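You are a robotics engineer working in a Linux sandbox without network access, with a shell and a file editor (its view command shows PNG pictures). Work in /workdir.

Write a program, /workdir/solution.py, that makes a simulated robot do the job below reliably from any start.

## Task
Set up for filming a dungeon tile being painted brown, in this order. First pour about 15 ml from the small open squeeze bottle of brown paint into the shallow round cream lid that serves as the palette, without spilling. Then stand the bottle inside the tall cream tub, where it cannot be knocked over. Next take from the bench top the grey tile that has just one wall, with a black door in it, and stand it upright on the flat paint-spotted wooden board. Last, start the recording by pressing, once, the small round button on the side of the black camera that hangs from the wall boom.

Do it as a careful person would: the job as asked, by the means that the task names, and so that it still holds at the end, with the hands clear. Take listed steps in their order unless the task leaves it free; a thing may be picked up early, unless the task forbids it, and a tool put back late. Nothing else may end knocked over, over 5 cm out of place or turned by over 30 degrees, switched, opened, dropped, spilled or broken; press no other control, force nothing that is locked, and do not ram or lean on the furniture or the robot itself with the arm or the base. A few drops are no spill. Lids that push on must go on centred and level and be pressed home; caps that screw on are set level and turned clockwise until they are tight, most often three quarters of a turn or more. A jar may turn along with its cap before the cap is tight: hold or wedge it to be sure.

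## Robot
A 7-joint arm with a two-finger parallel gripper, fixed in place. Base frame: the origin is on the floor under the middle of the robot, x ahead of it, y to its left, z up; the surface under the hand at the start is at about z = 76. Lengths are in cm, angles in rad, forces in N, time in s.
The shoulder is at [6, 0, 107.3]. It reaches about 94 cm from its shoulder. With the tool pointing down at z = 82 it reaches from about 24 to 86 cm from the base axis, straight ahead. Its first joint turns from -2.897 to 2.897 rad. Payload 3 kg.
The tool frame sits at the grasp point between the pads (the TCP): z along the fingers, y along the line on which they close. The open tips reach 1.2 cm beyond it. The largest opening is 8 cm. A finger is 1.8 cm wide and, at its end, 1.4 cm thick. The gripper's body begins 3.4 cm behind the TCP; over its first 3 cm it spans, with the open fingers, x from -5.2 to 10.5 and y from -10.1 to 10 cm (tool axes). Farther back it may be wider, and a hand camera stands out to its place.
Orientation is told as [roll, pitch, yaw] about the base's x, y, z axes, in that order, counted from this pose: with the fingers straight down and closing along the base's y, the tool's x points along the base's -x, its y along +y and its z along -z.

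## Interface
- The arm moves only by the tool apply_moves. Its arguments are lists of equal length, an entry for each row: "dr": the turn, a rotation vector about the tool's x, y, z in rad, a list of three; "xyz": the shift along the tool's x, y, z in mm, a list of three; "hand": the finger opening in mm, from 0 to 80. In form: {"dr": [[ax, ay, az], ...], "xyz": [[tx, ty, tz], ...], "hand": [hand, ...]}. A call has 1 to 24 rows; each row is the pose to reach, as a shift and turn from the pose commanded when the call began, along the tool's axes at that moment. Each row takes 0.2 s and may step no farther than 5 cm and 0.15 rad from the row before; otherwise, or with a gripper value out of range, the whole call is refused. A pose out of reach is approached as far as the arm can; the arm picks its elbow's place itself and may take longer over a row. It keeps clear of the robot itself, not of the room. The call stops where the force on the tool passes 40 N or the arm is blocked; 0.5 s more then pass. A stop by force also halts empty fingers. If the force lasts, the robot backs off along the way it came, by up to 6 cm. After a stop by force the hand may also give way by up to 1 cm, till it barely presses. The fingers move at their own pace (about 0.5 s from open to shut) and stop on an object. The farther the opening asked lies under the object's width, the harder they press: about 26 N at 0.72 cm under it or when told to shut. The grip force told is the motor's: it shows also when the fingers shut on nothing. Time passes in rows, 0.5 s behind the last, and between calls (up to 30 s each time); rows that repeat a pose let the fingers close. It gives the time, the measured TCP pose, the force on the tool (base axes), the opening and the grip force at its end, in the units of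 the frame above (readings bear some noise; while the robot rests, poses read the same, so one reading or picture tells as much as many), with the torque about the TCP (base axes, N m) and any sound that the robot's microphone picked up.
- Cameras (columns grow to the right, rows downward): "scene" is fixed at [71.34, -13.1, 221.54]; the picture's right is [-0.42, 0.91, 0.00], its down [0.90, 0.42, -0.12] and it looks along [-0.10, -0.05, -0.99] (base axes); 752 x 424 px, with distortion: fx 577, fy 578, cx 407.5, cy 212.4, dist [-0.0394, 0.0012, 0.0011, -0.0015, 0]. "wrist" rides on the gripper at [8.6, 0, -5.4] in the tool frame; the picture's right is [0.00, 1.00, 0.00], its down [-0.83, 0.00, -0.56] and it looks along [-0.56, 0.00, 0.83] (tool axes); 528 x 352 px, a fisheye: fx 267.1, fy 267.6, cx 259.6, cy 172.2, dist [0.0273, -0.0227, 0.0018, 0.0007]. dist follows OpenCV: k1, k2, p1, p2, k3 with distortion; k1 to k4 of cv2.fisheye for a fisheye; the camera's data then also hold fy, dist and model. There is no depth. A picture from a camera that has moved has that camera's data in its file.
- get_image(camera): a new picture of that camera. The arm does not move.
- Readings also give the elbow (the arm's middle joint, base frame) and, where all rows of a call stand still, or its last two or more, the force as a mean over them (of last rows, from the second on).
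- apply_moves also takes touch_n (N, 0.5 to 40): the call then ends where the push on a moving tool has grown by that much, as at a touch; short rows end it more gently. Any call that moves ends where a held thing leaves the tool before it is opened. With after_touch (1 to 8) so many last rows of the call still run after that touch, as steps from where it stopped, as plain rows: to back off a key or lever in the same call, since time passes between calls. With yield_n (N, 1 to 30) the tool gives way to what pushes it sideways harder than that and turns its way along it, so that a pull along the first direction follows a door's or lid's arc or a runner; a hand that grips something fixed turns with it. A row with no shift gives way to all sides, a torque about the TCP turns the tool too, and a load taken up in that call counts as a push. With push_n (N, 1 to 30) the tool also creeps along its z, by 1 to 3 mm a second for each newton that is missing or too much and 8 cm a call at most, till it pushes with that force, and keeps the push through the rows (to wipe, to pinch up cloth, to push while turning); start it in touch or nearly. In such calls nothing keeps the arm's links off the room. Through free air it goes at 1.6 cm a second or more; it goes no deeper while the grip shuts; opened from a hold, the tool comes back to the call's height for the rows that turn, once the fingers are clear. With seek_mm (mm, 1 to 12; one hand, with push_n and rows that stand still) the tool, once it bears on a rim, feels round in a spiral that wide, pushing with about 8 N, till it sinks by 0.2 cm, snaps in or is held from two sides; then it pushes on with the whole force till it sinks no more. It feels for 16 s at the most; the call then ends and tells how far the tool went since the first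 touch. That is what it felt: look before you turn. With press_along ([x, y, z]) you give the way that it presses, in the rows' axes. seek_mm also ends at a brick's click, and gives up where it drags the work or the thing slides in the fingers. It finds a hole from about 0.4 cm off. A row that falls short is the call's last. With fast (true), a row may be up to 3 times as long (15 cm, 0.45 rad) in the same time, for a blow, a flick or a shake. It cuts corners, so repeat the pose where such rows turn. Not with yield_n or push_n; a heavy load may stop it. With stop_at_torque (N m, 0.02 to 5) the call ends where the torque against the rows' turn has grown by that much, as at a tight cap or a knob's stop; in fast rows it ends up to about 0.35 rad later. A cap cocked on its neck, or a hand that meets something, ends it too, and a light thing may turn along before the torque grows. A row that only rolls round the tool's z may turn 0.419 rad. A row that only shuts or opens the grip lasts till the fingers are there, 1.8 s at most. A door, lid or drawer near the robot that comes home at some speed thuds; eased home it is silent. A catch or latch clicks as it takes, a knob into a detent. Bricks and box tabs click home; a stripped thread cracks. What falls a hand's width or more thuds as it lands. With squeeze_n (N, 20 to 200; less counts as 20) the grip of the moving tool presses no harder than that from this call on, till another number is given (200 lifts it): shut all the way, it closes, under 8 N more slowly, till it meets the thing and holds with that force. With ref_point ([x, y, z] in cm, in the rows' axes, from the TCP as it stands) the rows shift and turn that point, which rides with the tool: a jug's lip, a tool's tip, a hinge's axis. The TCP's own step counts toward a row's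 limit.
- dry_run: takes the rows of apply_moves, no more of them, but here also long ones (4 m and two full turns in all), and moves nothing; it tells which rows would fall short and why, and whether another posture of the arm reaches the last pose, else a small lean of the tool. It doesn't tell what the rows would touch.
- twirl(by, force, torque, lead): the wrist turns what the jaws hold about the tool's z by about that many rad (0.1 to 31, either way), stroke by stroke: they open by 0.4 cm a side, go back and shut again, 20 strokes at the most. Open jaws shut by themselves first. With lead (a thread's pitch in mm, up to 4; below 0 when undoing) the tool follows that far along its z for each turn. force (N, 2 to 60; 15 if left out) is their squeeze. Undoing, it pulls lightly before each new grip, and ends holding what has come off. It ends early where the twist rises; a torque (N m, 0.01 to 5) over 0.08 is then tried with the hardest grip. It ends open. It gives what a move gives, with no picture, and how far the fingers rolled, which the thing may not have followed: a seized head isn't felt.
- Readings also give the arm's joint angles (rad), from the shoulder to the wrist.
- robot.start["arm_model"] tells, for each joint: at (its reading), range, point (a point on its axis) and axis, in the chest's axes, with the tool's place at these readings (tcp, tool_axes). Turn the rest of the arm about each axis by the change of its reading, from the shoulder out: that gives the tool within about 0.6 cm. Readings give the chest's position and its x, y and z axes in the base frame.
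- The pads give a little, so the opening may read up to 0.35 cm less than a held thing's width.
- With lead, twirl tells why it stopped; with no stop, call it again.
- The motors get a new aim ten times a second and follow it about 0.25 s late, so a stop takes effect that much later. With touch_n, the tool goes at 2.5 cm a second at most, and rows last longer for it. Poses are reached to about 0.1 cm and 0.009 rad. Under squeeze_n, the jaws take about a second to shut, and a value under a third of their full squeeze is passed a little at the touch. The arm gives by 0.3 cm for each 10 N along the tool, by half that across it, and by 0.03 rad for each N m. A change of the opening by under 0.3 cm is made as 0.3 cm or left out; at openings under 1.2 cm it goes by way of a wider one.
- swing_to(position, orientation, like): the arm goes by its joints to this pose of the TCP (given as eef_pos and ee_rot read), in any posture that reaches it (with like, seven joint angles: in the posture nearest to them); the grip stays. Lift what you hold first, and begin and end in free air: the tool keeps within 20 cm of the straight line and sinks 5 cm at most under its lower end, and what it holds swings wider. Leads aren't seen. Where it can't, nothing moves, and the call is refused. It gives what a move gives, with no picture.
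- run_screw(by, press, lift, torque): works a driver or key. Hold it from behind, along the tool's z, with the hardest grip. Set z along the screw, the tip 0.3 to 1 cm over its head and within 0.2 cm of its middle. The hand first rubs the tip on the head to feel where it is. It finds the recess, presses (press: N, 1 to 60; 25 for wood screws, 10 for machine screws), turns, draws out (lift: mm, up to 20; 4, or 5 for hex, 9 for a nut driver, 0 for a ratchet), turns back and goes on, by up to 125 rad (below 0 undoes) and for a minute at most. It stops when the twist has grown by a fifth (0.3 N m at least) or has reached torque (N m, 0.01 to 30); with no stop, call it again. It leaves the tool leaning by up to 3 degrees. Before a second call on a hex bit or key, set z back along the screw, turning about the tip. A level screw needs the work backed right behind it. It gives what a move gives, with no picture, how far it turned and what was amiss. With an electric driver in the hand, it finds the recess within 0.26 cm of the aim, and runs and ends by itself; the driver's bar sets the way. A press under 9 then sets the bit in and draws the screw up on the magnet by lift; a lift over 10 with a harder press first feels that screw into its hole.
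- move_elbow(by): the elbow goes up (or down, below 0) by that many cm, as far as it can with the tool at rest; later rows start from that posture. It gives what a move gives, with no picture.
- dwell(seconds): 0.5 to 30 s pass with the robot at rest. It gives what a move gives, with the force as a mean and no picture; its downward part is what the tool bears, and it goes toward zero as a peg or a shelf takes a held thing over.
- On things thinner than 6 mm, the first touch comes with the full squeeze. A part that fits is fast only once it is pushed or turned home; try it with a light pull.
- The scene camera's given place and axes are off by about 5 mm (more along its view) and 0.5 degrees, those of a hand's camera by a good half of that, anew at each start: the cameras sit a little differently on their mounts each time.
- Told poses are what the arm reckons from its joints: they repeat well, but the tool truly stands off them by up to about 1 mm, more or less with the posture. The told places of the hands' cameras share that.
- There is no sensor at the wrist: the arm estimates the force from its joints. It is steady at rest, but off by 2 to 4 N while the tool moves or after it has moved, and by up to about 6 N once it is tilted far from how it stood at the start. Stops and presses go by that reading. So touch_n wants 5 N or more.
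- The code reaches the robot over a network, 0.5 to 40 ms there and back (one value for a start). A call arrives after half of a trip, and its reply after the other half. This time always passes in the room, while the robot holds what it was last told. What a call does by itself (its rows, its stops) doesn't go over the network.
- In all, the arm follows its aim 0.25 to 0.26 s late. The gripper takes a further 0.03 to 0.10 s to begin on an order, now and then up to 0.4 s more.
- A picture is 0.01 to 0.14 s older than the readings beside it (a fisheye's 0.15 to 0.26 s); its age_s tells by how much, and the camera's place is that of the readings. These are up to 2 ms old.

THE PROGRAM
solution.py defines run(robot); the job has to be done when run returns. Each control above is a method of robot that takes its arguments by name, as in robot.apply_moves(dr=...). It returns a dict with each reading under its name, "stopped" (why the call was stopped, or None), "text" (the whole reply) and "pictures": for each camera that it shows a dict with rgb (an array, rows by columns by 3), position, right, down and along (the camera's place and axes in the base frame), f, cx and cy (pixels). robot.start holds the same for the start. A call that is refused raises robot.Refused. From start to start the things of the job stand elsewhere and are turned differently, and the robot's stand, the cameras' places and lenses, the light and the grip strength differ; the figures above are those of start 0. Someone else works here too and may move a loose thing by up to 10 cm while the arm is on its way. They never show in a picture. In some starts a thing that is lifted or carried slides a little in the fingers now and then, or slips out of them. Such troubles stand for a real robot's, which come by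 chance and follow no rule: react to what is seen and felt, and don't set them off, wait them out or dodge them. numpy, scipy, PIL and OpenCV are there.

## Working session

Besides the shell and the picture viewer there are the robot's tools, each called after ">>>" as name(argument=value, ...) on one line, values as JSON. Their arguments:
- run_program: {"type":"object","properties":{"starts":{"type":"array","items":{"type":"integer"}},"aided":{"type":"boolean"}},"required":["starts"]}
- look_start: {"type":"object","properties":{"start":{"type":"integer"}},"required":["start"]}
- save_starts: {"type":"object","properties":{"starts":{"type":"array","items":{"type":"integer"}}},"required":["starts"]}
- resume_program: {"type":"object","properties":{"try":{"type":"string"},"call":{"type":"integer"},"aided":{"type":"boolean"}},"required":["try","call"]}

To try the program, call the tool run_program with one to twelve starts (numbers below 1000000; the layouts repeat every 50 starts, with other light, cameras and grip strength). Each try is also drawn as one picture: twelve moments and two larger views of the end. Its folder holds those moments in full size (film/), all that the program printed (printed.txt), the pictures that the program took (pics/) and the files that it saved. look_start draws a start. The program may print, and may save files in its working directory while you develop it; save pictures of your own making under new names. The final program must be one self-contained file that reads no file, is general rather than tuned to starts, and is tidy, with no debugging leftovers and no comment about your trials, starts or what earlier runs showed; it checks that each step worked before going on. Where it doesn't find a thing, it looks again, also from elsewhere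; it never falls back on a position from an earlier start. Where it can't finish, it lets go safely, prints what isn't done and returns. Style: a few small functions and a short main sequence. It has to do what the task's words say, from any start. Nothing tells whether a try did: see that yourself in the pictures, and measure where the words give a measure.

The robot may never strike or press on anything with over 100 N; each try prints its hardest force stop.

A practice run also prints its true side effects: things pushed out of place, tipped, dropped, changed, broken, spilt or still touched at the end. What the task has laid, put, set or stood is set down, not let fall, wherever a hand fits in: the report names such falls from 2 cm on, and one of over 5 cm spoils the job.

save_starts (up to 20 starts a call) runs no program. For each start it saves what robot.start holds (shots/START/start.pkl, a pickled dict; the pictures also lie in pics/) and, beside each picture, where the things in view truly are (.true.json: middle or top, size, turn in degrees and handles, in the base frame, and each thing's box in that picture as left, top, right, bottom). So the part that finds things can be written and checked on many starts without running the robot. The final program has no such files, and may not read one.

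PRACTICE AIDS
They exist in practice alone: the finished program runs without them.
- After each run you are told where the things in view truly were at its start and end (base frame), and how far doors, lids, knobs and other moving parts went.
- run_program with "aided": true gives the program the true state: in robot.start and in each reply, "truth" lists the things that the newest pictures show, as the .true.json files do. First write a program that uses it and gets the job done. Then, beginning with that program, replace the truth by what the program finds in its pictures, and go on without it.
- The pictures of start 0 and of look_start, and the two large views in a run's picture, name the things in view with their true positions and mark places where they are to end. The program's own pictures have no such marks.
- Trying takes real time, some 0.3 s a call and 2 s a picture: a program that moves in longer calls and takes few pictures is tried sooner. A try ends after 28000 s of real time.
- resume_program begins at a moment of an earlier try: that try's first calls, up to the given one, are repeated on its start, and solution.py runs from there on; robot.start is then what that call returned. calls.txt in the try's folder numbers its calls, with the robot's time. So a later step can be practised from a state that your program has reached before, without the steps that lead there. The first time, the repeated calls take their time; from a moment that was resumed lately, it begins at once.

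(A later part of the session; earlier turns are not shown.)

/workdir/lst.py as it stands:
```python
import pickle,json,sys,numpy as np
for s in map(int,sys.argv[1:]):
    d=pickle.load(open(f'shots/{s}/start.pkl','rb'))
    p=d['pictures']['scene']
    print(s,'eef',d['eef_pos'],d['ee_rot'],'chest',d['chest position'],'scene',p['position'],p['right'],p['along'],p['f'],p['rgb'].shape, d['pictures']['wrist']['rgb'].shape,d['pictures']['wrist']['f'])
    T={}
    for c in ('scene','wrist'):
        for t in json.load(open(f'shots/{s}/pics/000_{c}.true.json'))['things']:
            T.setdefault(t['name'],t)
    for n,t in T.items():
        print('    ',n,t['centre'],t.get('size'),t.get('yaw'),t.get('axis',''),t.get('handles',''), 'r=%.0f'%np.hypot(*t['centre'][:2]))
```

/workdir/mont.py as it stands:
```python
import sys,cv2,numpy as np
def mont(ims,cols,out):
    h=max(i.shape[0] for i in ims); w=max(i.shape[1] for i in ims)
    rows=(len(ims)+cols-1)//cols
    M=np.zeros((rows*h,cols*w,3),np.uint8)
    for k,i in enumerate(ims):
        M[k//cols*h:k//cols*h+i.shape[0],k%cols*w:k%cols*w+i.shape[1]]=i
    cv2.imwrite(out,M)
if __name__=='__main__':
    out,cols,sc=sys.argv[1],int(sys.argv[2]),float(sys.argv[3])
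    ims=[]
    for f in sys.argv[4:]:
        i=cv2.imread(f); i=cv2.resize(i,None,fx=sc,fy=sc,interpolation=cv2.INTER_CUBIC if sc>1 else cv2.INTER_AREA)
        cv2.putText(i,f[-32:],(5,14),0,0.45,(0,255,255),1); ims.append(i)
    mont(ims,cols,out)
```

```bash
cd /workdir; cat > base.py <<'E'
import numpy as np, cv2, pickle
from scipy.spatial.transform import Rotation as Rot
R0=np.diag([-1.,1,-1])
def pose_of(r):
    return np.array(r['eef_pos'],float), Rot.from_euler('xyz',r['ee_rot']).as_matrix()@R0
def euler(R): return Rot.from_matrix(R@R0).as_euler('xyz').tolist()
def unit(v):
    v=np.asarray(v,float); return v/np.linalg.norm(v)
def tool(az,lean,spin=0):
    "z leans by lean toward azimuth az"
    return Rot.from_euler('z',az).as_matrix()@Rot.from_euler('y',-lean).as_matrix()@R0@Rot.from_euler('z',spin).as_matrix()
CAMP=np.array([8.6,0,-5.4]); CAMA=unit([-0.56,0,0.83])
def look_pose(target,az,elev,dist):
    "camera looks at target from dist, looking toward azimuth az, depression elev"
    lean=np.pi/2-elev-np.arctan2(0.56,0.83)
    R=tool(az,lean)
    c=np.asarray(target)-dist*(R@CAMA)
    return c-R@CAMP,R
class Arm:
    def __init__(s,robot): s.r=robot; s.last=robot.start
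    def go(s,p,R,hand=80,step=4.,**kw):
        p0,Ra=pose_of(s.last)
        d=Ra.T@(np.asarray(p)-p0); w=Rot.from_matrix(Ra.T@R).as_rotvec()
        n=int(max(1,np.ceil(np.linalg.norm(d)/step),np.ceil(np.linalg.norm(w)/0.13)))
        m=min(n,23)
        t=np.arange(1,m+1)/n; t=np.append(t,t[-1])
        s.last=s.r.apply_moves(dr=np.outer(t,w).tolist(),xyz=(np.outer(t,d)*10).tolist(),hand=[hand]*len(t),**kw)
        if s.last['stopped']: print('STOP',s.last['stopped'])
        elif m<n: return s.go(p,R,hand,step,**kw)
        return s.last
E
cat > ex1.py <<'E'
def run(robot):
    a=Arm(robot)
    T={t['name']:t for t in robot.start['truth']}
    print(robot.start['truth'])
    shots=[]
    def snap(name):
        r=robot.get_image(camera='wrist')
        shots.append((name,r))
        print(name,{k:v for k,v in r.items() if k not in('pictures','truth')})
    def view(name,c,az,el,d):
        p,R=look_pose(c,az,np.radians(el),d)
        r=a.go(p,R); print(name,p.round(2),r['eef_pos'],list(r['pictures'])); snap(name)
    b=np.array(T['earth stone paint bottle']['centre'])
    view('bottle',b,-0.3,50,30)
    view('bottle',b,-0.3,30,24)
    view('bottle',b,-0.3,15,21)
    view('bottle',b,-0.3,50,30)
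    t=np.array(T['single doorway tile']['centre'])
    view('tile',t,0,70,25)
    view('tile',t,0.6,40,20)
    view('tile',t,-0.6,40,20)
    view('tile',t,0,70,30)
    u=np.array(T['cream mixing tub']['centre'])
    view('tub',u,0,50,24)
    view('tub',u,0,50,35)
    k=np.array([61.3,-46.1,103.5])
    view('cam',k,-1.23,20,35)
    view('cam',k,-1.23,0,22)
    view('cam',k,-1.23,0,17)
    view('cam',k,-0.8,5,20)
    view('cam',k,-1.23,20,35)
    pickle.dump(shots,open('shots.pkl','wb'))
    print(a.last['text'])
E
cat base.py ex1.py > solution.py; python3 lst.py $(seq 20 39) | cut -c1-150
```

```text
20 eef [41.12, 24.14, 126.85] [0.0, 0.0, 0.0] chest [0.01, -0.01, 107.3] scene [ 70.29  14.43 185.88] [0.2572 0.9664 0.    ] [-0.2361  0.0628 -0.9697]
     earth stone paint bottle [65.2, 39.2, 81.1] [3.2, 3.2, 10.1] -33.0   r=76
     palette lid [44.3, 23.7, 76.9] [5.8, 5.8, 1.8] -177.0   r=50
     cream mixing tub [83.7, 27.0, 80.0] [7.4, 7.2, 8.0] 173.0   r=88
     single doorway tile [57.9, 24.1, 78.9] [5.1, 5.1, 5.9] 141.0   r=63
     drying board [34.4, 41.2, 76.3] [14.0, 11.0, 0.6] 88.0   r=54
     overhead camera record key [46.3, 8.9, 103.5] None None [0.33, -0.94, 0.0] [[46.2, 9.1, 103.5]] r=47
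     overhead camera [44.6, 6.0, 102.7] None None [-0.9, -0.31, -0.29] [[45.4, 6.3, 103.0]] r=45
     camera boom [72.1, 4.2, 142.0] None None [0.0, 0.0, -1.0] [[48.3, 6.5, 115.1]] r=72
21 eef [51.54, -21.21, 118.94] [0.0, 0.0, 0.0] chest [0.01, -0.01, 107.3] scene [ 21.95 -37.36 189.88] [ 0.3778 -0.9259  0.    ] [ 0.3087  0.126  -0.9
     earth stone paint bottle [60.3, -40.5, 81.1] [3.2, 3.2, 10.1] -84.0   r=73
     palette lid [42.8, -39.6, 76.9] [5.8, 5.8, 1.8] 30.0   r=58
     cream mixing tub [82.1, -41.6, 80.0] [7.4, 7.2, 8.0] -173.0   r=92
     single doorway tile [52.2, -17.7, 78.9] [5.1, 5.1, 5.9] 92.0   r=55
     drying board [28.6, -24.0, 76.3] [14.0, 11.0, 0.6] 111.0   r=37
     overhead camera record key [46.3, -41.1, 103.5] None None [0.33, -0.94, 0.0] [[46.2, -40.9, 103.5]] r=62
     overhead camera [44.6, -44.0, 102.7] None None [-0.9, -0.31, -0.29] [[45.4, -43.7, 103.0]] r=63
     camera boom [72.1, -45.8, 142.0] None None [0.0, 0.0, -1.0] [[48.3, -43.5, 115.1]] r=85
     earth stone paint bottle cap [60.0, -15.0, 77.9] [2.0, 2.0, 3.8] -90.0   r=62
     blue acrylic bottle cap [86.2, -7.7, 96.5] [3.0, 2.9, 4.4] -107.0   r=87
22 eef [14.18, 45.42, 120.7] [0.0, 0.0, 0.0] chest [0.01, -0.01, 107.3] scene [ 36.3   -0.64 185.21] [ 0.9961 -0.0878  0.    ] [ 0.0342  0.3874 -0.921
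     earth stone paint bottle [47.8, 42.0, 81.1] [3.2, 3.2, 10.1] 128.0   r=64
     palette lid [57.1, 17.1, 76.9] [5.8, 5.8, 1.8] 48.0   r=60
     cream mixing tub [68.8, 61.7, 80.0] [7.4, 7.2, 8.0] -33.0   r=92
     single doorway tile [24.4, 43.6, 78.9] [5.1, 5.1, 5.9] 154.0   r=50
     drying board [32.5, 20.9, 76.3] [14.0, 11.0, 0.6] 120.0   r=39
23 eef [53.57, -2.21, 120.6] [0.0, 0.0, 0.0] chest [-0.02, 0.0, 107.31] scene [ 82.58  25.42 178.56] [-0.4807  0.8769  0.    ] [-0.257  -0.1409 -0.956
     earth stone paint bottle [79.5, 26.5, 81.1] [3.2, 3.2, 10.1] -171.0   r=84
     palette lid [71.6, -5.8, 76.9] [5.8, 5.8, 1.8] 4.0   r=72
     cream mixing tub [61.3, 33.0, 80.0] [7.4, 7.2, 8.0] -48.0   r=70
     single doorway tile [76.9, 16.4, 78.9] [5.1, 5.1, 5.9] -100.0   r=79
     drying board [64.0, 11.1, 76.3] [14.0, 11.0, 0.6] -34.0   r=65
     overhead camera [83.9, 7.5, 102.7] None None [-0.42, -0.86, -0.29] [[84.2, 8.3, 103.0]] r=84
24 eef [37.65, 15.04, 124.06] [0.0, 0.0, 0.0] chest [-0.01, -0.0, 107.3] scene [ 62.44  24.88 188.1 ] [0.6944 0.7195 0.    ] [-0.2025  0.1954 -0.9596]
     earth stone paint bottle [31.9, 56.2, 81.1] [3.2, 3.2, 10.1] -120.0   r=65
     palette lid [56.5, 41.5, 76.9] [5.8, 5.8, 1.8] 133.0   r=70
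     cream mixing tub [73.0, 57.1, 80.0] [7.4, 7.2, 8.0] 151.0   r=93
     single doorway tile [51.6, 61.1, 78.9] [5.1, 5.1, 5.9] -68.0   r=80
     drying board [21.5, 42.9, 76.3] [14.0, 11.0, 0.6] 13.0   r=48
     overhead camera [55.6, 21.6, 102.7] None None [-0.42, -0.86, -0.29] [[55.9, 22.4, 103.0]] r=60
25 eef [-11.17, 47.18, 118.4] [-0.002, 0.002, 0.0] chest [0.01, 0.01, 107.3] scene [ 22.32  39.84 187.16] [ 0.7611 -0.6486  0.    ] [ 0.1128  0.1324 -
     earth stone paint bottle [18.3, 69.9, 81.1] [3.2, 3.2, 10.1] 106.0   r=72
     palette lid [50.1, 44.3, 76.9] [5.8, 5.8, 1.8] -28.0   r=67
     cream mixing tub [30.7, 85.1, 80.0] [7.4, 7.2, 8.0] 131.0   r=90
     single doorway tile [23.4, 42.1, 78.9] [5.1, 5.1, 5.9] 28.0   r=48
     drying board [42.0, 58.0, 76.3] [14.0, 11.0, 0.6] 88.0   r=72
     grey floor tile [-14.0, 58.0, 76.4] [5.1, 5.1, 0.9] 5.0   r=60
26 eef [39.44, 0.58, 120.15] [0.0, -0.002, 0.002] chest [0.0, 0.02, 107.3] scene [ 87.17   8.21 177.18] [0.393  0.9195 0.    ] [-0.3319  0.1418 -0.932
     earth stone paint bottle [67.3, 44.0, 81.1] [3.2, 3.2, 10.1] -67.0   r=80
     palette lid [59.7, 7.5, 76.9] [5.8, 5.8, 1.8] -171.0   r=60
     cream mixing tub [82.2, 19.1, 80.0] [7.4, 7.2, 8.0] -138.0   r=84
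     single doorway tile [67.8, 18.2, 78.9] [5.1, 5.1, 5.9] -54.0   r=70
     drying board [44.3, 20.7, 76.3] [14.0, 11.0, 0.6] 43.0   r=49
     overhead camera [80.3, 4.0, 102.7] None None [-0.42, -0.86, -0.29] [[80.7, 4.7, 103.0]] r=80
27 eef [9.95, 46.3, 122.31] [0.0, 0.0, 0.0] chest [0.01, -0.0, 107.31] scene [ 41.15  53.38 189.43] [-0.1929  0.9812  0.    ] [-0.1454 -0.0286 -0.989 
     earth stone paint bottle [41.2, 78.4, 81.1] [3.2, 3.2, 10.1] -116.0   r=89
     palette lid [56.5, 43.6, 76.9] [5.8, 5.8, 1.8] 168.0   r=71
     cream mixing tub [30.5, 80.5, 80.0] [7.4, 7.2, 8.0] -136.0   r=86
     single doorway tile [5.4, 75.9, 78.9] [5.1, 5.1, 5.9] 19.0   r=76
     drying board [26.1, 54.0, 76.3] [14.0, 11.0, 0.6] 137.0   r=60
     overhead camera [34.4, 42.9, 102.7] None None [-0.42, -0.86, -0.29] [[34.7, 43.6, 103.0]] r=55
28 eef [41.77, -21.03, 124.05] [0.0, 0.002, 0.002] chest [0.01, -0.01, 107.31] scene [ 63.   -16.69 188.32] [0.9932 0.1162 0.    ] [-0.0469  0.4012 -0
     earth stone paint bottle [84.1, 30.6, 81.1] [3.2, 3.2, 10.1] 178.0   r=89
     palette lid [65.5, 3.7, 76.9] [5.8, 5.8, 1.8] -158.0   r=66
     cream mixing tub [85.0, 42.0, 80.0] [7.4, 7.2, 8.0] 83.0   r=95
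     single doorway tile [46.5, 27.7, 78.9] [5.1, 5.1, 5.9] 45.0   r=54
     drying board [59.1, 17.4, 76.3] [14.0, 11.0, 0.6] 144.0   r=62
29 eef [26.18, -34.8, 118.33] [0.0, 0.0, 0.0] chest [0.0, 0.0, 107.32] scene [ 54.44  -1.45 177.37] [-0.9993  0.0373  0.    ] [-0.0133 -0.3565 -0.9342
     earth stone paint bottle [69.5, -22.5, 81.1] [3.2, 3.2, 10.1] 143.0   r=73
     palette lid [64.1, -46.3, 76.9] [5.8, 5.8, 1.8] 4.0   r=79
     cream mixing tub [80.0, -28.5, 80.0] [7.4, 7.2, 8.0] -112.0   r=85
     single doorway tile [52.8, -37.3, 78.9] [5.1, 5.1, 5.9] -41.0   r=65
     drying board [47.6, -21.9, 76.3] [14.0, 11.0, 0.6] 162.0   r=52
     overhead camera record key [61.3, -46.1, 103.5] None None [0.33, -0.94, 0.0] [[61.2, -45.9, 103.5]] r=77
     overhead camera [59.6, -49.0, 102.7] None None [-0.9, -0.31, -0.29] [[60.4, -48.7, 103.0]] r=77
30 eef [40.89, 26.22, 122.69] [-0.002, -0.005, 0.005] chest [-0.01, -0.01, 107.3] scene [ 30.8   75.08 177.53] [-0.9992 -0.0401  0.    ] [ 0.0146 -0.3
     earth stone paint bottle [23.3, 54.5, 81.1] [3.2, 3.2, 10.1] 91.0   r=59
     palette lid [48.9, 46.1, 76.9] [5.8, 5.8, 1.8] 123.0   r=67
     cream mixing tub [48.9, 61.3, 80.0] [7.4, 7.2, 8.0] 25.0   r=78
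     single doorway tile [36.8, 65.8, 78.9] [5.1, 5.1, 5.9] -93.0   r=75
     drying board [30.8, 38.6, 76.3] [14.0, 11.0, 0.6] -70.0   r=49
     overhead camera record key [51.1, 56.3, 103.5] None None [0.94, 0.33, 0.0] [[50.9, 56.2, 103.5]] r=76
     overhead camera [54.0, 54.6, 102.7] None None [0.31, -0.9, -0.29] [[53.7, 55.4, 103.0]] r=77
31 eef [26.84, 40.42, 119.67] [0.0, 0.0, 0.0] chest [0.0, -0.01, 107.3] scene [ 51.69  33.98 185.2 ] [-0.8645  0.5026  0.    ] [-0.0278 -0.0478 -0.998
     earth stone paint bottle [74.6, 47.2, 81.1] [3.2, 3.2, 10.1] 65.0   r=88
     palette lid [68.2, 30.8, 76.9] [5.8, 5.8, 1.8] -128.0   r=75
     cream mixing tub [56.2, 39.0, 80.0] [7.4, 7.2, 8.0] 31.0   r=68
     single doorway tile [45.3, 42.1, 78.9] [5.1, 5.1, 5.9] -55.0   r=62
     drying board [42.4, 23.8, 76.3] [14.0, 11.0, 0.6] 105.0   r=49
     overhead camera [62.7, 21.6, 102.7] None None [-0.42, -0.86, -0.29] [[63.0, 22.4, 103.0]] r=66
32 eef [27.76, 26.23, 122.13] [0.002, 0.0, 0.0] chest [-0.01, 0.0, 107.31] scene [ 77.28  -1.15 182.66] [0.6915 0.7224 0.    ] [-0.2716  0.26   -0.926
     earth stone paint bottle [60.1, 27.6, 81.1] [3.2, 3.2, 10.1] 140.0   r=66
     palette lid [84.4, 16.3, 76.9] [5.8, 5.8, 1.8] 132.0   r=86
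     cream mixing tub [63.8, 41.0, 80.0] [7.4, 7.2, 8.0] -173.0   r=76
     single doorway tile [78.8, 21.8, 78.9] [5.1, 5.1, 5.9] 143.0   r=82
     drying board [56.5, 14.2, 76.3] [14.0, 11.0, 0.6] -10.0   r=58
33 eef [51.53, -7.62, 126.17] [0.0, 0.0, 0.002] chest [-0.01, -0.01, 107.29] scene [ 38.63  18.58 188.36] [ 0.9382 -0.3461  0.    ] [ 0.0429  0.1164 -
     earth stone paint bottle [58.0, 40.3, 81.1] [3.2, 3.2, 10.1] 134.0   r=71
     palette lid [43.4, 14.2, 76.9] [5.8, 5.8, 1.8] -73.0   r=46
     cream mixing tub [71.5, 50.7, 80.0] [7.4, 7.2, 8.0] -53.0   r=88
     single doorway tile [28.7, 41.4, 78.9] [5.1, 5.1, 5.9] 118.0   r=50
     drying board [32.4, 24.9, 76.3] [14.0, 11.0, 0.6] 47.0   r=41
     coiled steel cable [79.4, -22.4, 105.7] None None   r=82
     overhead camera [55.6, 21.7, 102.7] None None [-0.42, -0.86, -0.29] [[55.9, 22.4, 103.0]] r=60
34 eef [-2.25, 38.56, 126.72] [0.0, 0.005, 0.003] chest [-0.0, -0.01, 107.29] scene [ 23.39  83.5  186.35] [-0.9846 -0.1745  0.    ] [ 0.0574 -0.3235 
     earth stone paint bottle [25.8, 42.1, 81.1] [3.2, 3.2, 10.1] 85.0   r=49
     palette lid [57.9, 45.3, 76.9] [5.8, 5.8, 1.8] -19.0   r=74
     cream mixing tub [31.5, 86.9, 80.0] [7.4, 7.2, 8.0] 46.0   r=92
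     single doorway tile [5.8, 75.2, 78.9] [5.1, 5.1, 5.9] 28.0   r=75
     drying board [7.8, 50.2, 76.3] [14.0, 11.0, 0.6] 165.0   r=51
     overhead camera [34.4, 42.9, 102.7] None None [-0.42, -0.86, -0.29] [[34.7, 43.6, 103.0]] r=55
35 eef [25.03, -40.08, 127.06] [0.0, 0.0, -0.002] chest [-0.01, -0.01, 107.3] scene [ 39.43 -57.79 178.3 ] [0.1301 0.9915 0.    ] [-0.2987  0.0392 -0.
     earth stone paint bottle [18.0, -76.1, 81.1] [3.2, 3.2, 10.1] -109.0   r=78
     palette lid [5.3, -75.4, 76.9] [5.8, 5.8, 1.8] -34.0   r=76
     cream mixing tub [33.0, -59.8, 80.0] [7.4, 7.2, 8.0] 67.0   r=68
     single doorway tile [23.8, -55.1, 78.9] [5.1, 5.1, 5.9] 112.0   r=60
     drying board [-1.1, -64.7, 76.3] [14.0, 11.0, 0.6] 62.0   r=65
     overhead camera record key [10.7, -75.9, 103.5] None None [-0.44, -0.9, 0.0] [[10.8, -75.8, 103.5]] r=77
36 eef [55.57, 5.85, 117.71] [0.0, 0.0, 0.0] chest [0.0, 0.0, 107.31] scene [ 55.05  58.1  185.58] [-0.9986  0.0525  0.    ] [-0.0181 -0.3449 -0.9385]
     earth stone paint bottle [58.6, 30.6, 81.1] [3.2, 3.2, 10.1] 136.0   r=66
     palette lid [43.7, 16.6, 76.9] [5.8, 5.8, 1.8] 93.0   r=47
     cream mixing tub [77.1, 52.1, 80.0] [7.4, 7.2, 8.0] 36.0   r=93
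     single doorway tile [35.1, 37.3, 78.9] [5.1, 5.1, 5.9] 92.0   r=51
     drying board [51.4, 4.8, 76.3] [14.0, 11.0, 0.6] -140.0   r=52
     overhead camera record key [61.8, 17.8, 103.5] None None [0.9, -0.43, 0.0] [[61.6, 17.9, 103.5]] r=64
     overhead camera [62.7, 14.6, 102.7] None None [-0.42, -0.86, -0.29] [[63.0, 15.3, 103.0]] r=64
     corner doorway tile [71.2, 15.8, 78.9] [5.1, 5.1, 5.9] -155.0   r=73
     used paper towel [66.2, -6.0, 76.4] None None   r=66
     castle grey paint bottle cap [87.7, 3.6, 87.5] [2.4, 2.3, 4.4] -105.0   r=88
37 eef [15.77, 40.83, 126.98] [0.0, 0.0, 0.002] chest [0.01, -0.01, 107.3] scene [ 27.73  23.11 186.38] [ 0.219  -0.9757  0.    ] [ 0.2575  0.0578 -0.
     earth stone paint bottle [72.8, 41.7, 81.1] [3.2, 3.2, 10.1] -104.0   r=84
     palette lid [72.6, 16.1, 76.9] [5.8, 5.8, 1.8] -168.0   r=74
     cream mixing tub [73.9, 30.1, 80.0] [7.4, 7.2, 8.0] 151.0   r=80
     single doorway tile [36.8, 53.0, 78.9] [5.1, 5.1, 5.9] -86.0   r=65
     drying board [48.6, 19.3, 76.3] [14.0, 11.0, 0.6] -54.0   r=52
38 eef [23.03, 42.67, 121.95] [0.0, 0.0, 0.0] chest [-0.0, -0.0, 107.3] scene [ 73.11   7.69 182.02] [0.7147 0.6994 0.    ] [-0.2689  0.2748 -0.9232] 
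     earth stone paint bottle [62.2, 40.5, 81.1] [3.2, 3.2, 10.1] -167.0   r=74
     palette lid [74.5, 24.5, 76.9] [5.8, 5.8, 1.8] -64.0   r=78
     cream mixing tub [68.2, 56.5, 80.0] [7.4, 7.2, 8.0] -94.0   r=89
     single doorway tile [49.4, 33.2, 78.9] [5.1, 5.1, 5.9] 158.0   r=60
     drying board [45.5, 18.2, 76.3] [14.0, 11.0, 0.6] -11.0   r=49
39 eef [37.87, -2.08, 127.52] [-0.001, 0.0, 0.0] chest [-0.0, 0.01, 107.32] scene [ 72.28  37.32 186.3 ] [-0.7341  0.679   0.    ] [-0.2242 -0.2424 -0
     earth stone paint bottle [72.2, 30.1, 81.1] [3.2, 3.2, 10.1] 173.0   r=78
     palette lid [72.4, 2.6, 76.9] [5.8, 5.8, 1.8] -156.0   r=72
     cream mixing tub [74.8, 37.5, 80.0] [7.4, 7.2, 8.0] -89.0   r=84
     single doorway tile [63.3, 52.8, 78.9] [5.1, 5.1, 5.9] -150.0   r=82
     drying board [49.0, 39.9, 76.3] [14.0, 11.0, 0.6] 105.0   r=63
     overhead camera [54.6, 16.0, 102.7] None None [-0.9, -0.31, -0.29] [[55.4, 16.3, 103.0]] r=57
     coiled steel cable [40.2, -32.0, 105.7] None None   r=51
     spare toggle switch [44.8, -41.5, 109.3] None None [0.0, -1.0, 0.0] [[45.0, -41.5, 109.8]] r=61
```

>>> run_program(starts=[0], aided=true)

```text
start 0: the program ran to its end; ended at 29 s after 30 calls; force stops 0; side effects: none; picture: runs/004_start0/film.png
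truly, at the start (base frame, cm): earth stone paint bottle middle [70.2, -23.4, 81.1], turned -121.0 degrees; palette lid middle [52.2, -46.6, 76.9], turned -87.0 degrees; cream mixing tub middle [90.1, -10.1, 80.0], turned 88.0 degrees; single doorway tile middle [59.2, 9.1, 78.9], turned -145.0 degrees; drying board middle [45.8, -31.4, 76.3], turned -12.0 degrees; overhead camera record key middle [61.3, -46.1, 103.5], slid to -0.0 (shut 0.0, open 0.2)
truly, at the end (base frame, cm): earth stone paint bottle middle [70.2, -23.4, 81.1], turned -121.0 degrees; palette lid middle [52.2, -46.6, 76.9], turned -87.0 degrees; cream mixing tub middle [90.1, -10.1, 80.0], turned 88.0 degrees; single doorway tile middle [59.2, 9.1, 78.9], turned -145.0 degrees; drying board middle [45.8, -31.4, 76.3], turned -12.0 degrees; overhead camera record key middle [61.3, -46.1, 103.5], slid to -0.0 (shut 0.0, open 0.2); overhead camera middle [59.6, -49.0, 102.7], turned to -35.0 degrees (shut -35.0, open 35.0); earth stone paint bottle cap middle [75.0, -20.0, 77.9], turned -90.0 degrees
truly, parts that move: overhead camera record key slides from 0 (shut) to 2 (open) mm: -0 at the start, -0 to -0 on the way, -0 at the end; overhead camera turns from -35 (shut) to 35 (open) degrees: -35 at the start, -35 to -35 on the way, -35 at the end
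, {'name': 'single doorway tile', 'centre': [59.2, 9.1, 78.9], 'size': [5.1, 5.1, 5.9], 'yaw': -145.0, 'tilt': 0, 'foot_top_z': [76.0, 81.9]}, {'name': 'drying board', 'centre': [45.8, -31.4, 76.3], 'size': [14.0, 11.0, 0.6], 'yaw': -12.0, 'tilt': 0, 'foot_top_z': [76.0, 76.6]}, {'name': 'overhead camera record key', 'centre': [61.3, -46.1, 103.5], 'handles': [[61.2, -45.9, 103.5]], 'moves': 'slides', 'axis': [0.33, -0.94, 0.0], 'now': -0.0, 'shut_open': [0.0, 0.2]}]
bottle [ 60.49 -20.4   99.61] [60.45, -20.45, 99.58] []
bottle {'stopped': None, 'text': 'taken', 'taken': ''}
bottle [ 59.99 -20.24  92.02] [60.04, -20.23, 92.09] []
bottle {'stopped': None, 'text': 'taken', 'taken': ''}
bottle [ 60.41 -20.37  88.1 ] [60.39, -20.3, 88.14] []
bottle {'stopped': None, 'text': 'taken', 'taken': ''}
bottle [ 60.49 -20.4   99.61] [60.42, -20.49, 99.56] []
bottle {'stopped': None, 'text': 'taken', 'taken': ''}
tile [57.69  9.1  95.07] [57.66, 9.21, 95.14] []
tile {'stopped': None, 'text': 'taken', 'taken': ''}
tile [54.61  5.96 88.93] [54.61, 5.94, 88.9] []
tile {'stopped': None, 'text': 'taken', 'taken': ''}
tile [54.61 12.24 88.93] [54.63, 12.18, 88.94] []
tile {'stopped': None, 'text': 'taken', 'taken': ''}
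tile [55.98  9.1  99.77] [55.97, 9.12, 99.77] []
tile {'stopped': None, 'text': 'taken', 'taken': ''}
tub [ 83.79 -10.1   93.91] [83.84, -10.15, 94.04] []
tub {'stopped': None, 'text': 'taken', 'taken': ''}
tub [ 76.72 -10.1  102.34] [76.74, -10.1, 102.38] []
tub {'stopped': None, 'text': 'taken', 'taken': ''}
cam [ 53.69 -24.65 116.16] [53.69, -24.64, 116.15] []
cam {'stopped': None, 'text': 'taken', 'taken': ''}
cam [ 57.05 -34.12 107.61] [57.07, -34.07, 107.61] []
cam {'stopped': None, 'text': 'taken', 'taken': ''}
cam [ 58.72 -38.83 107.61] [58.75, -38.91, 107.62] []
cam {'stopped': None, 'text': 'taken', 'taken': ''}
cam [ 54.11 -38.7  108.53] [54.11, -38.65, 108.47] []
cam {'stopped': None, 'text': 'taken', 'taken': ''}
cam [ 53.69 -24.65 116.16] [53.64, -24.59, 116.24] []
cam {'stopped': None, 'text': 'taken', 'taken': ''}
time_s: 28.9
eef_pos: [53.64, -24.59, 116.24]
ee_rot: [-0.005, -0.626, -1.223]
force: [0.7, 1.5, -0.7]
moment: [-0.28, 0.15, -0.01]
finger_gap: 7.99
gripper_force: 0.0
joint angles: [0.197, -0.319, -0.513, 2.26, -0.841, 0.916, 1.351]
elbow: [3.81, -4.59, 139.62]
joints allow a turn about the tool's z of: [0.698, -5.236]
chest position: [-0.0, 0.01, 107.31]
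chest axes: [[1.0, 0.0001, 0.0001], [-0.0001, 1.0, 0.0], [-0.0001, 0.0, 1.0]]
```

```bash
cd /workdir; ls runs/004_start0 runs/004_start0/pics; cat runs/004_start0/calls.txt | head -5; python3 mont.py v/a.png 2 1.5 $(ls runs/004_start0/pics/*wrist.png | sed -n '2,4p;7,8p;10p'); python3 mont.py v/b.png 2 1.5 $(ls runs/004_start0/pics/*wrist.png | sed -n '12,15p')
```

```text
runs/004_start0:
calls.txt
film
film.png
pics
printed.txt
shots.pkl
solution.py

runs/004_start0/pics:
000_scene.json
000_scene.png
000_wrist.json
000_wrist.png
002_wrist.json
002_wrist.png
004_wrist.json
004_wrist.png
007_wrist.json
007_wrist.png
009_wrist.json
009_wrist.png
011_wrist.json
011_wrist.png
014_wrist.json
014_wrist.png
016_wrist.json
016_wrist.png
018_wrist.json
018_wrist.png
021_wrist.json
021_wrist.png
023_wrist.json
023_wrist.png
025_wrist.json
025_wrist.png
028_wrist.json
028_wrist.png
030_wrist.json
030_wrist.png
032_wrist.json
032_wrist.png
034_wrist.json
034_wrist.png
1 2.5 s apply_moves
2 2.6 s get_image
3 3.9 s apply_moves
4 3.9 s get_image
5 5.1 s apply_moves
```

View /workdir/v/a.png

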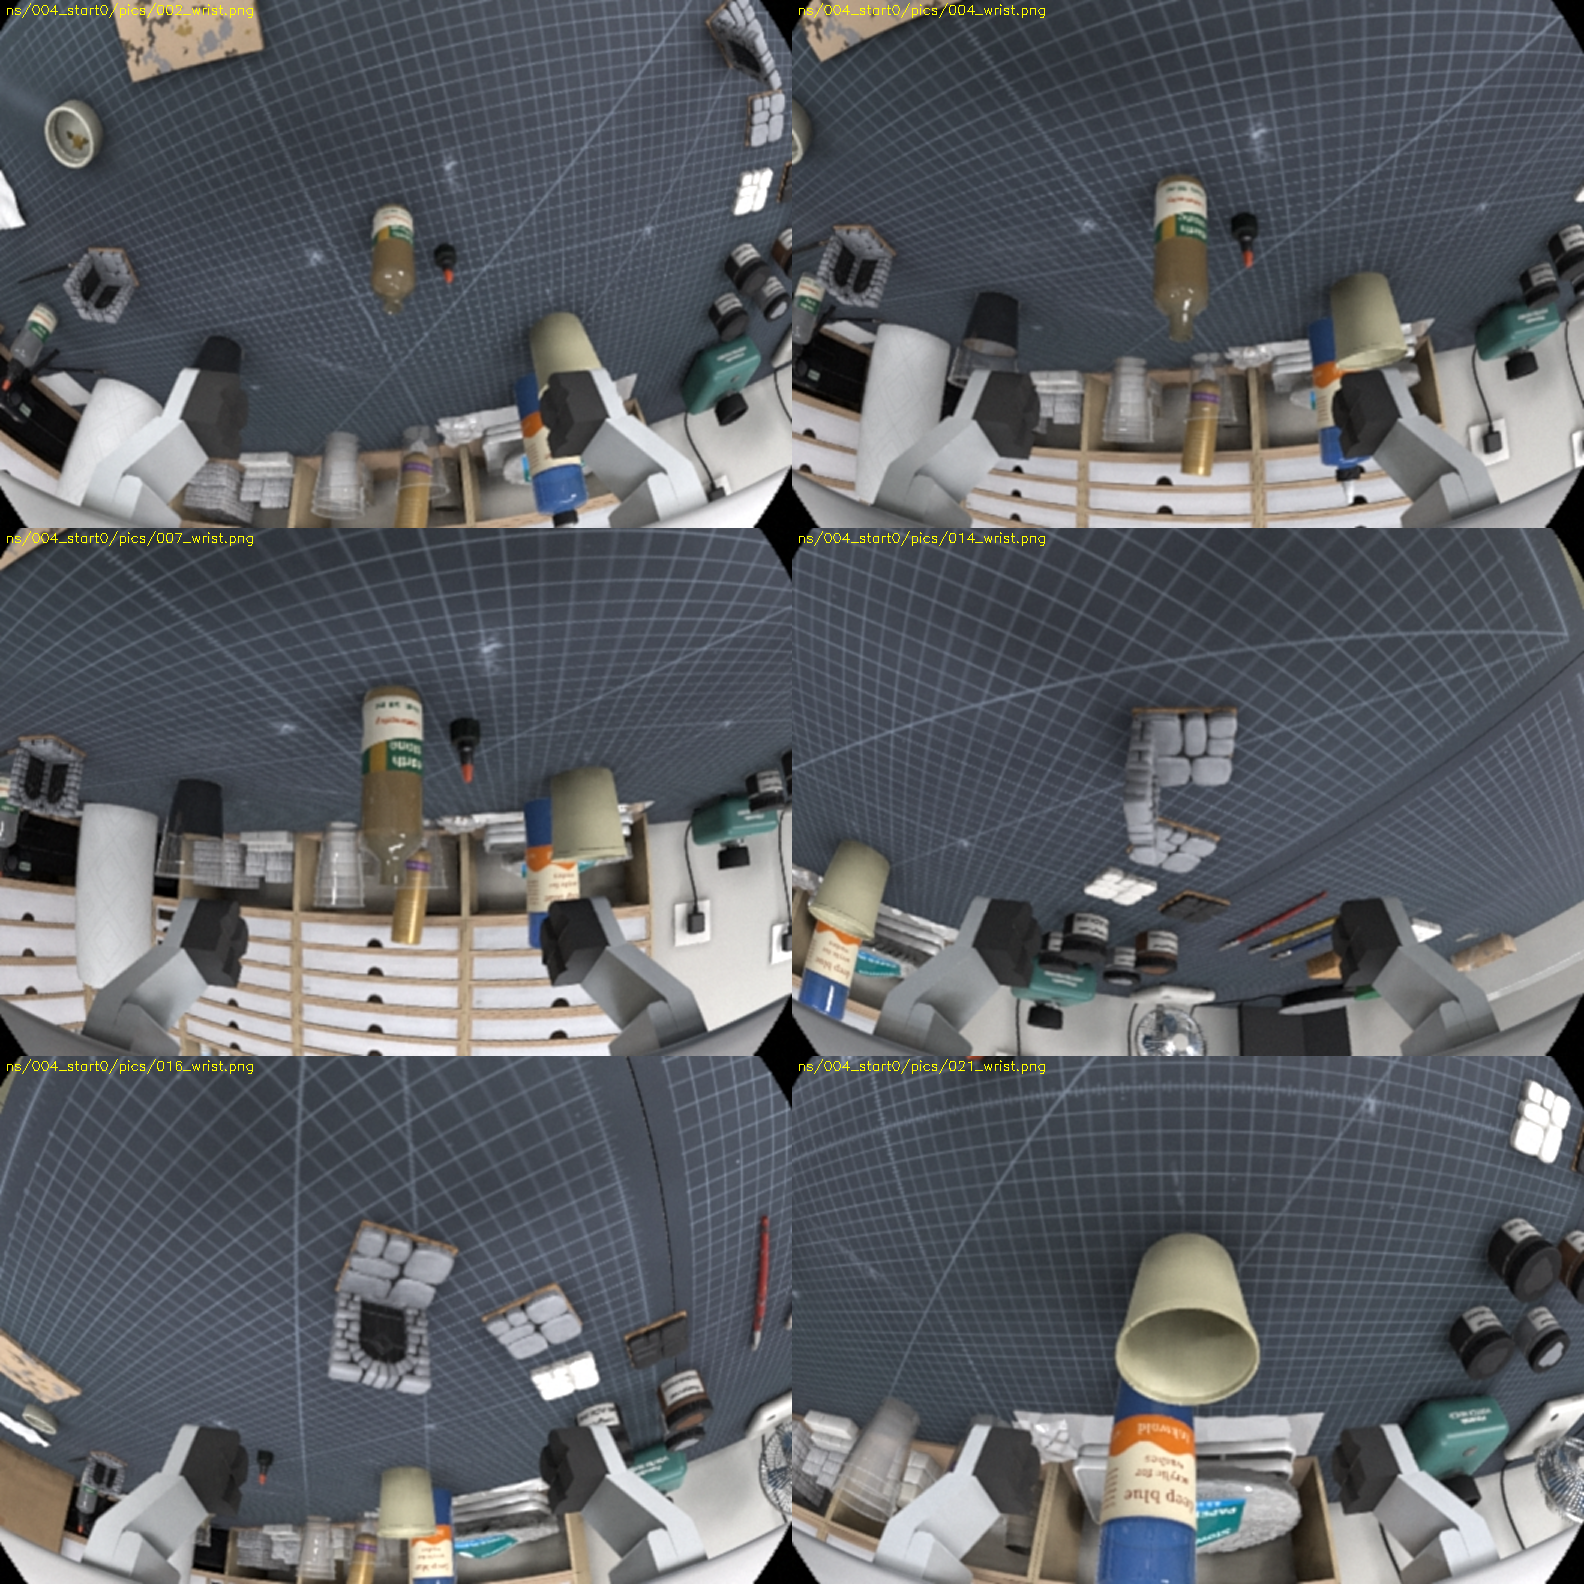

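View /workdir/v/b.png

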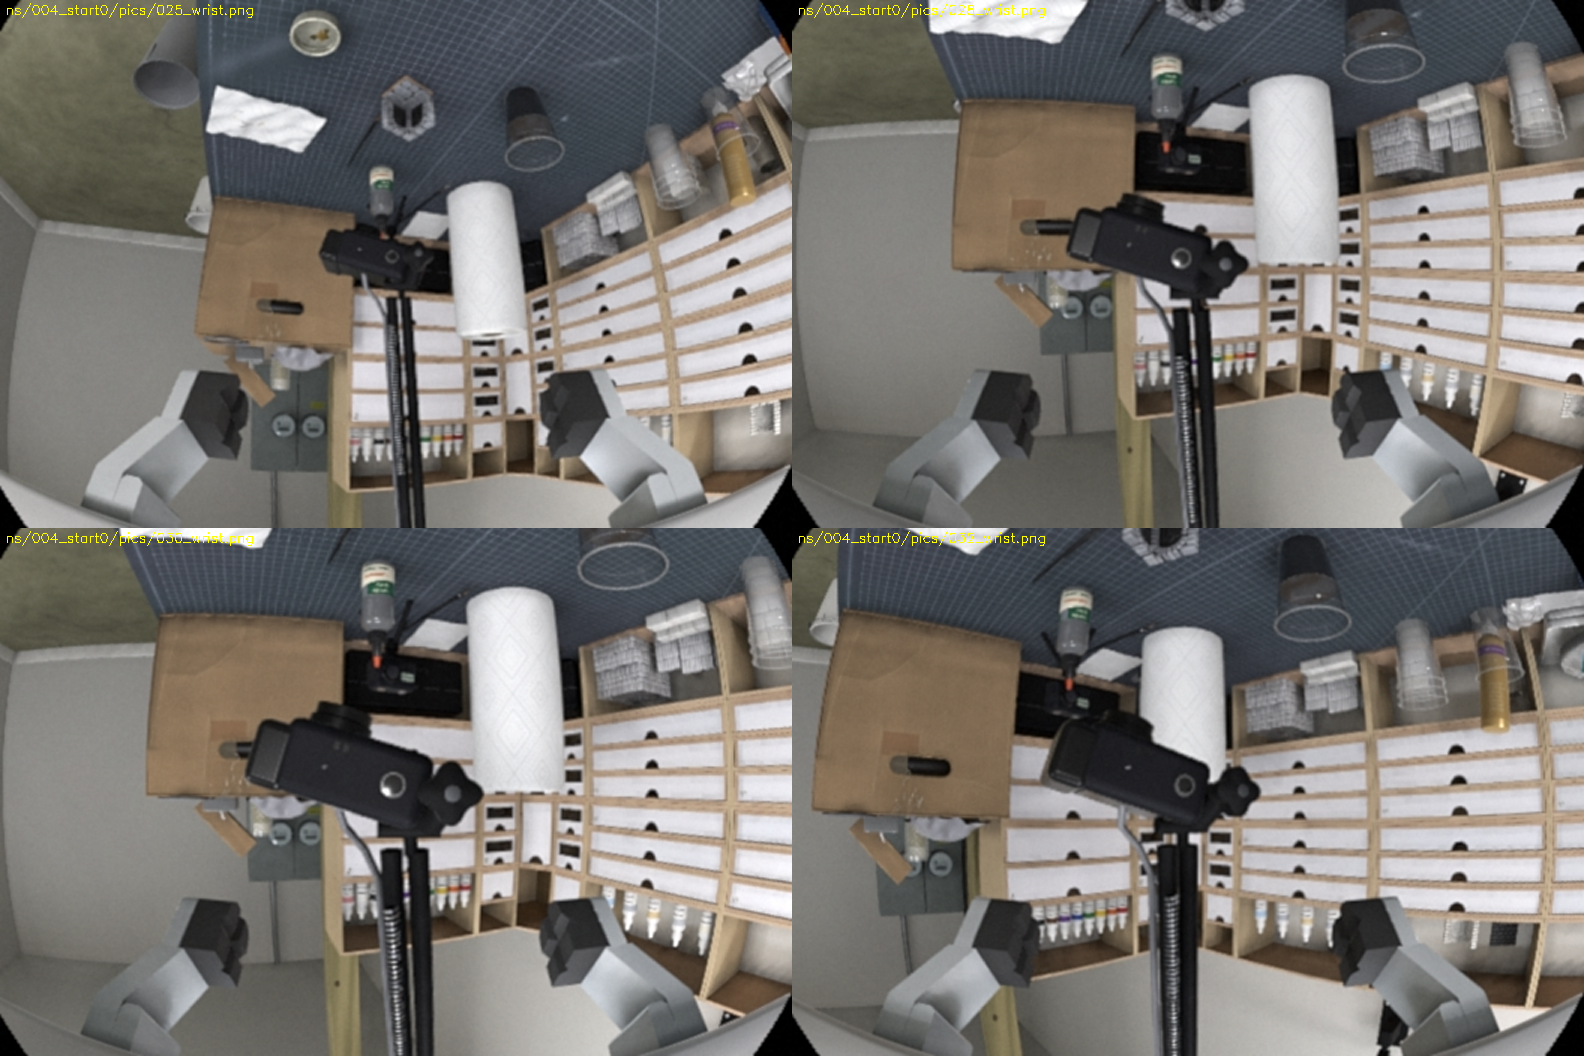

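```bash
cd /workdir; cat > vis.py <<'E'
import numpy as np, cv2, json, pickle
def load(png):
    p=json.load(open(png[:-4]+'.json'))
    p={k:(np.array(v,float) if isinstance(v,list) else v) for k,v in p.items()}
    p['rgb']=cv2.imread(png)[...,::-1].copy()
    return p
def project(pic,P):
    P=np.asarray(P,float)
    q=(P-pic['position'])@np.array([pic['right'],pic['down'],pic['along']]).T
    x,y,z=q[...,0],q[...,1],q[...,2]; k=pic['dist']
    if pic['model']=='fisheye':
        r=np.hypot(x,y)+1e-9; t=np.arctan2(r,z); t2=t*t
        s=t*(1+t2*(k[0]+t2*(k[1]+t2*(k[2]+t2*k[3]))))/r
        u,v=x*s,y*s
    else:
        x,y=x/z,y/z; r2=x*x+y*y; s=1+r2*(k[0]+r2*(k[1]+r2*k[4]))
        u=x*s+2*k[2]*x*y+k[3]*(r2+2*x*x); v=y*s+k[2]*(r2+2*y*y)+2*k[3]*x*y
    return np.stack([pic['f']*u+pic['cx'],pic['fy']*v+pic['cy']],-1)
def plane(pic,o,eu,ev,ur,vr,res):
    u=np.arange(ur[0],ur[1],res); v=np.arange(vr[1],vr[0],-res)
    P=np.asarray(o)+u[None,:,None]*np.asarray(eu)+v[:,None,None]*np.asarray(ev)
    m=project(pic,P).astype(np.float32)
    return cv2.remap(pic['rgb'],m[...,0],m[...,1],cv2.INTER_CUBIC)
def grid(im,ur,vr,res,step=1):
    im=np.ascontiguousarray(im)
    for u in np.arange(np.ceil(ur[0]/step)*step,ur[1],step):
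        x=int(round((u-ur[0])/res)); cv2.line(im,(x,0),(x,8),(255,255,0),1); cv2.putText(im,'%g'%u,(x-4,20),0,0.35,(255,255,0))
    for v in np.arange(np.ceil(vr[0]/step)*step,vr[1],step):
        y=int(round((vr[1]-v)/res)); cv2.line(im,(0,y),(8,y),(255,255,0),1); cv2.putText(im,'%g'%v,(10,y+4),0,0.35,(255,255,0))
    return im
def save(f,im): cv2.imwrite(f,np.ascontiguousarray(im[...,::-1]))
def side(pic,c,ur,vr,res):
    d=np.asarray(c)-pic['position']; d[2]=0; d/=np.linalg.norm(d)
    return grid(plane(pic,c,[d[1],-d[0],0],[0,0,1],ur,vr,res),ur,vr,res)
E
python3 -c "
from vis import *
ims=[side(load(f'runs/004_start0/pics/{n}_wrist.png'),[70.2,-23.4,76],(-3,3),(-1,12),0.02) for n in ('004','007')]
ims+=[side(load('runs/004_start0/pics/014_wrist.png'),[59.2,9.1,76],(-4,4),(-3,10),0.02)]
ims+=[side(load('runs/004_start0/pics/007_wrist.png'),[90.1,-10.1,76],(-5,5),(-2,11),0.02)]
save('v/a.png',np.hstack(ims))
"
```

```text
(no output)
```

View /workdir/v/a.png

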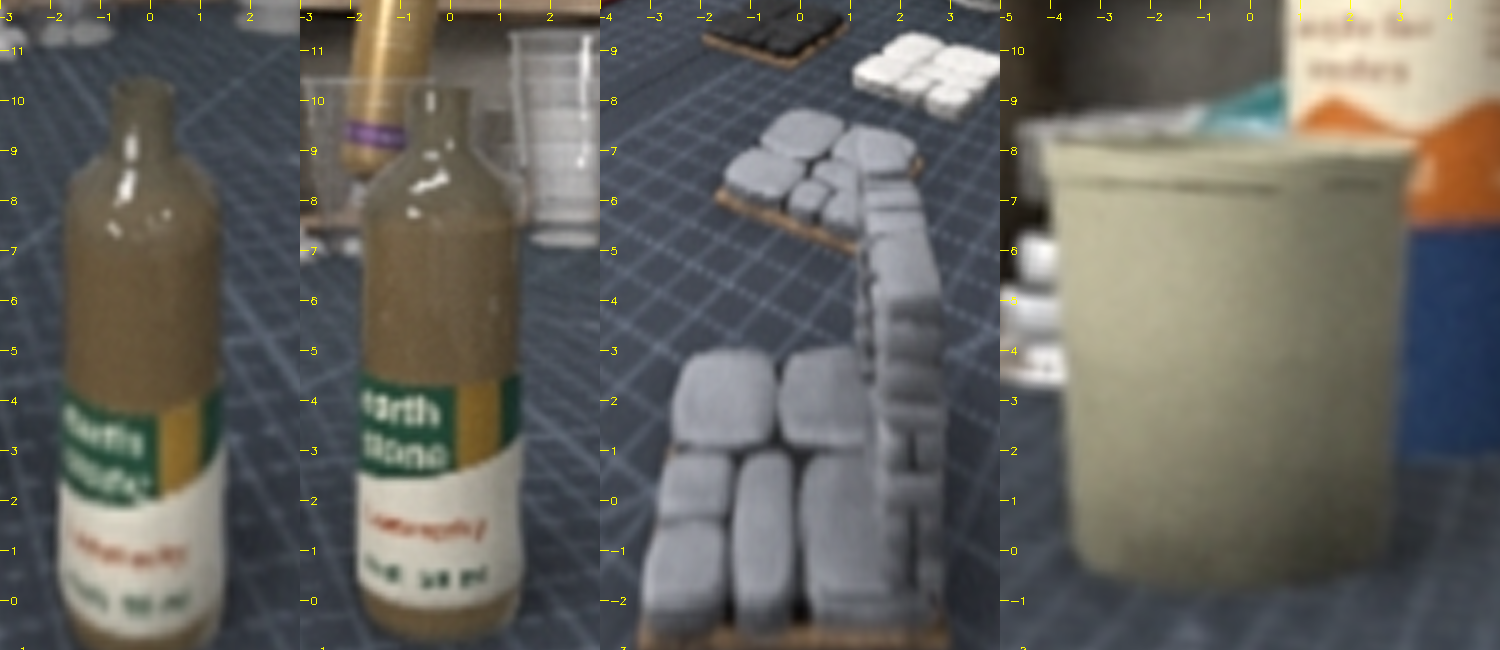

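```bash
cd /workdir; cat > truth.py <<'E'
import pickle,json,numpy as np,os
from vis import *
SH={'earth stone paint bottle':'bottle','palette lid':'lid','cream mixing tub':'tub','single doorway tile':'tile','drying board':'board','overhead camera record key':'key','overhead camera':'cam'}
def truth(s):
    T={}
    for c in ('scene','wrist'):
        for t in json.load(open(f'/workdir/shots/{s}/pics/000_{c}.true.json'))['things']:
            T.setdefault(SH.get(t['name'],t['name']),t)
    return T
def rz(a): return np.array([[np.cos(a),-np.sin(a),0],[np.sin(a),np.cos(a),0],[0,0,1]])
def start(s): return pickle.load(open(f'/workdir/shots/{s}/start.pkl','rb'))
def bench(s):
    "key xy (z=0), yaw"
    if os.path.exists('/workdir/bench.json'):
        B=json.load(open('/workdir/bench.json'))
        if str(s) in B: return np.array(B[str(s)][:2]+[0]),B[str(s)][2]
    T=truth(s); q=np.pi/4
    if 'key' in T:
        a=T['key']['axis']; y=np.round((np.arctan2(a[1],a[0])-np.arctan2(-.94,.33))/q)*q
        return np.array(T['key']['centre'])*[1,1,0],y
    if 'cam' in T:
        a=T['cam']['axis']; y=np.round((np.arctan2(a[1],a[0])-np.arctan2(-.31,-.9))/q)*q
        y=(y+np.pi)%(2*np.pi)-np.pi
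        return (np.array(T['cam']['centre'])+rz(y)@[1.7,2.9,0])*[1,1,0],y
E
cat > m1.py <<'E'
from truth import *
import cv2
ur=(-55,85);vr=(-65,65);res=0.125
ims=[];
for s in range(40):
    b=bench(s)
    if b is None: print('no',s); continue
    R=rz(b[1]); p=start(s)['pictures']['scene']
    im=plane(p,b[0]+[0,0,76],R[:,1],-R[:,0],ur,vr,res).astype(np.float32); im[im.sum(2)==0]=np.nan
    ims.append(im[::1,::1].astype(np.float16))
M=np.zeros(ims[0].shape,np.uint8)
for r in range(0,M.shape[0],100):
    M[r:r+100]=np.nan_to_num(np.nanmedian(np.array([i[r:r+100] for i in ims],np.float32),0))
M=grid(M,ur,vr,res,10)
col=dict(bottle=(255,128,0),lid=(255,255,255),tub=(255,255,0),tile=(0,255,255),board=(255,0,255))
def px(q): return int((q[1]-ur[0])/res),int((vr[1]+q[0])/res)
for s in range(40):
    b=bench(s)
    if b is None: continue
    R=rz(b[1]);T=truth(s)
    for n,c in col.items():
        q=R.T@(np.array(T[n]['centre'])-b[0]); cv2.circle(M,px(q),3,c,-1); cv2.putText(M,str(s),px(q),0,0.35,c)
    q=R.T@(-b[0]); cv2.circle(M,px(q),4,(255,0,0),-1);cv2.putText(M,str(s),px(q),0,0.35,(255,0,0))
cv2.circle(M,px([0,0]),6,(0,255,0),2)
save('v/a.png',M)
E
python3 m1.py 2>&1 | grep -v -i warn
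```

```text
no 3
no 4
no 14
no 15
no 18
no 22
no 25
no 28
no 32
no 37
no 38
```

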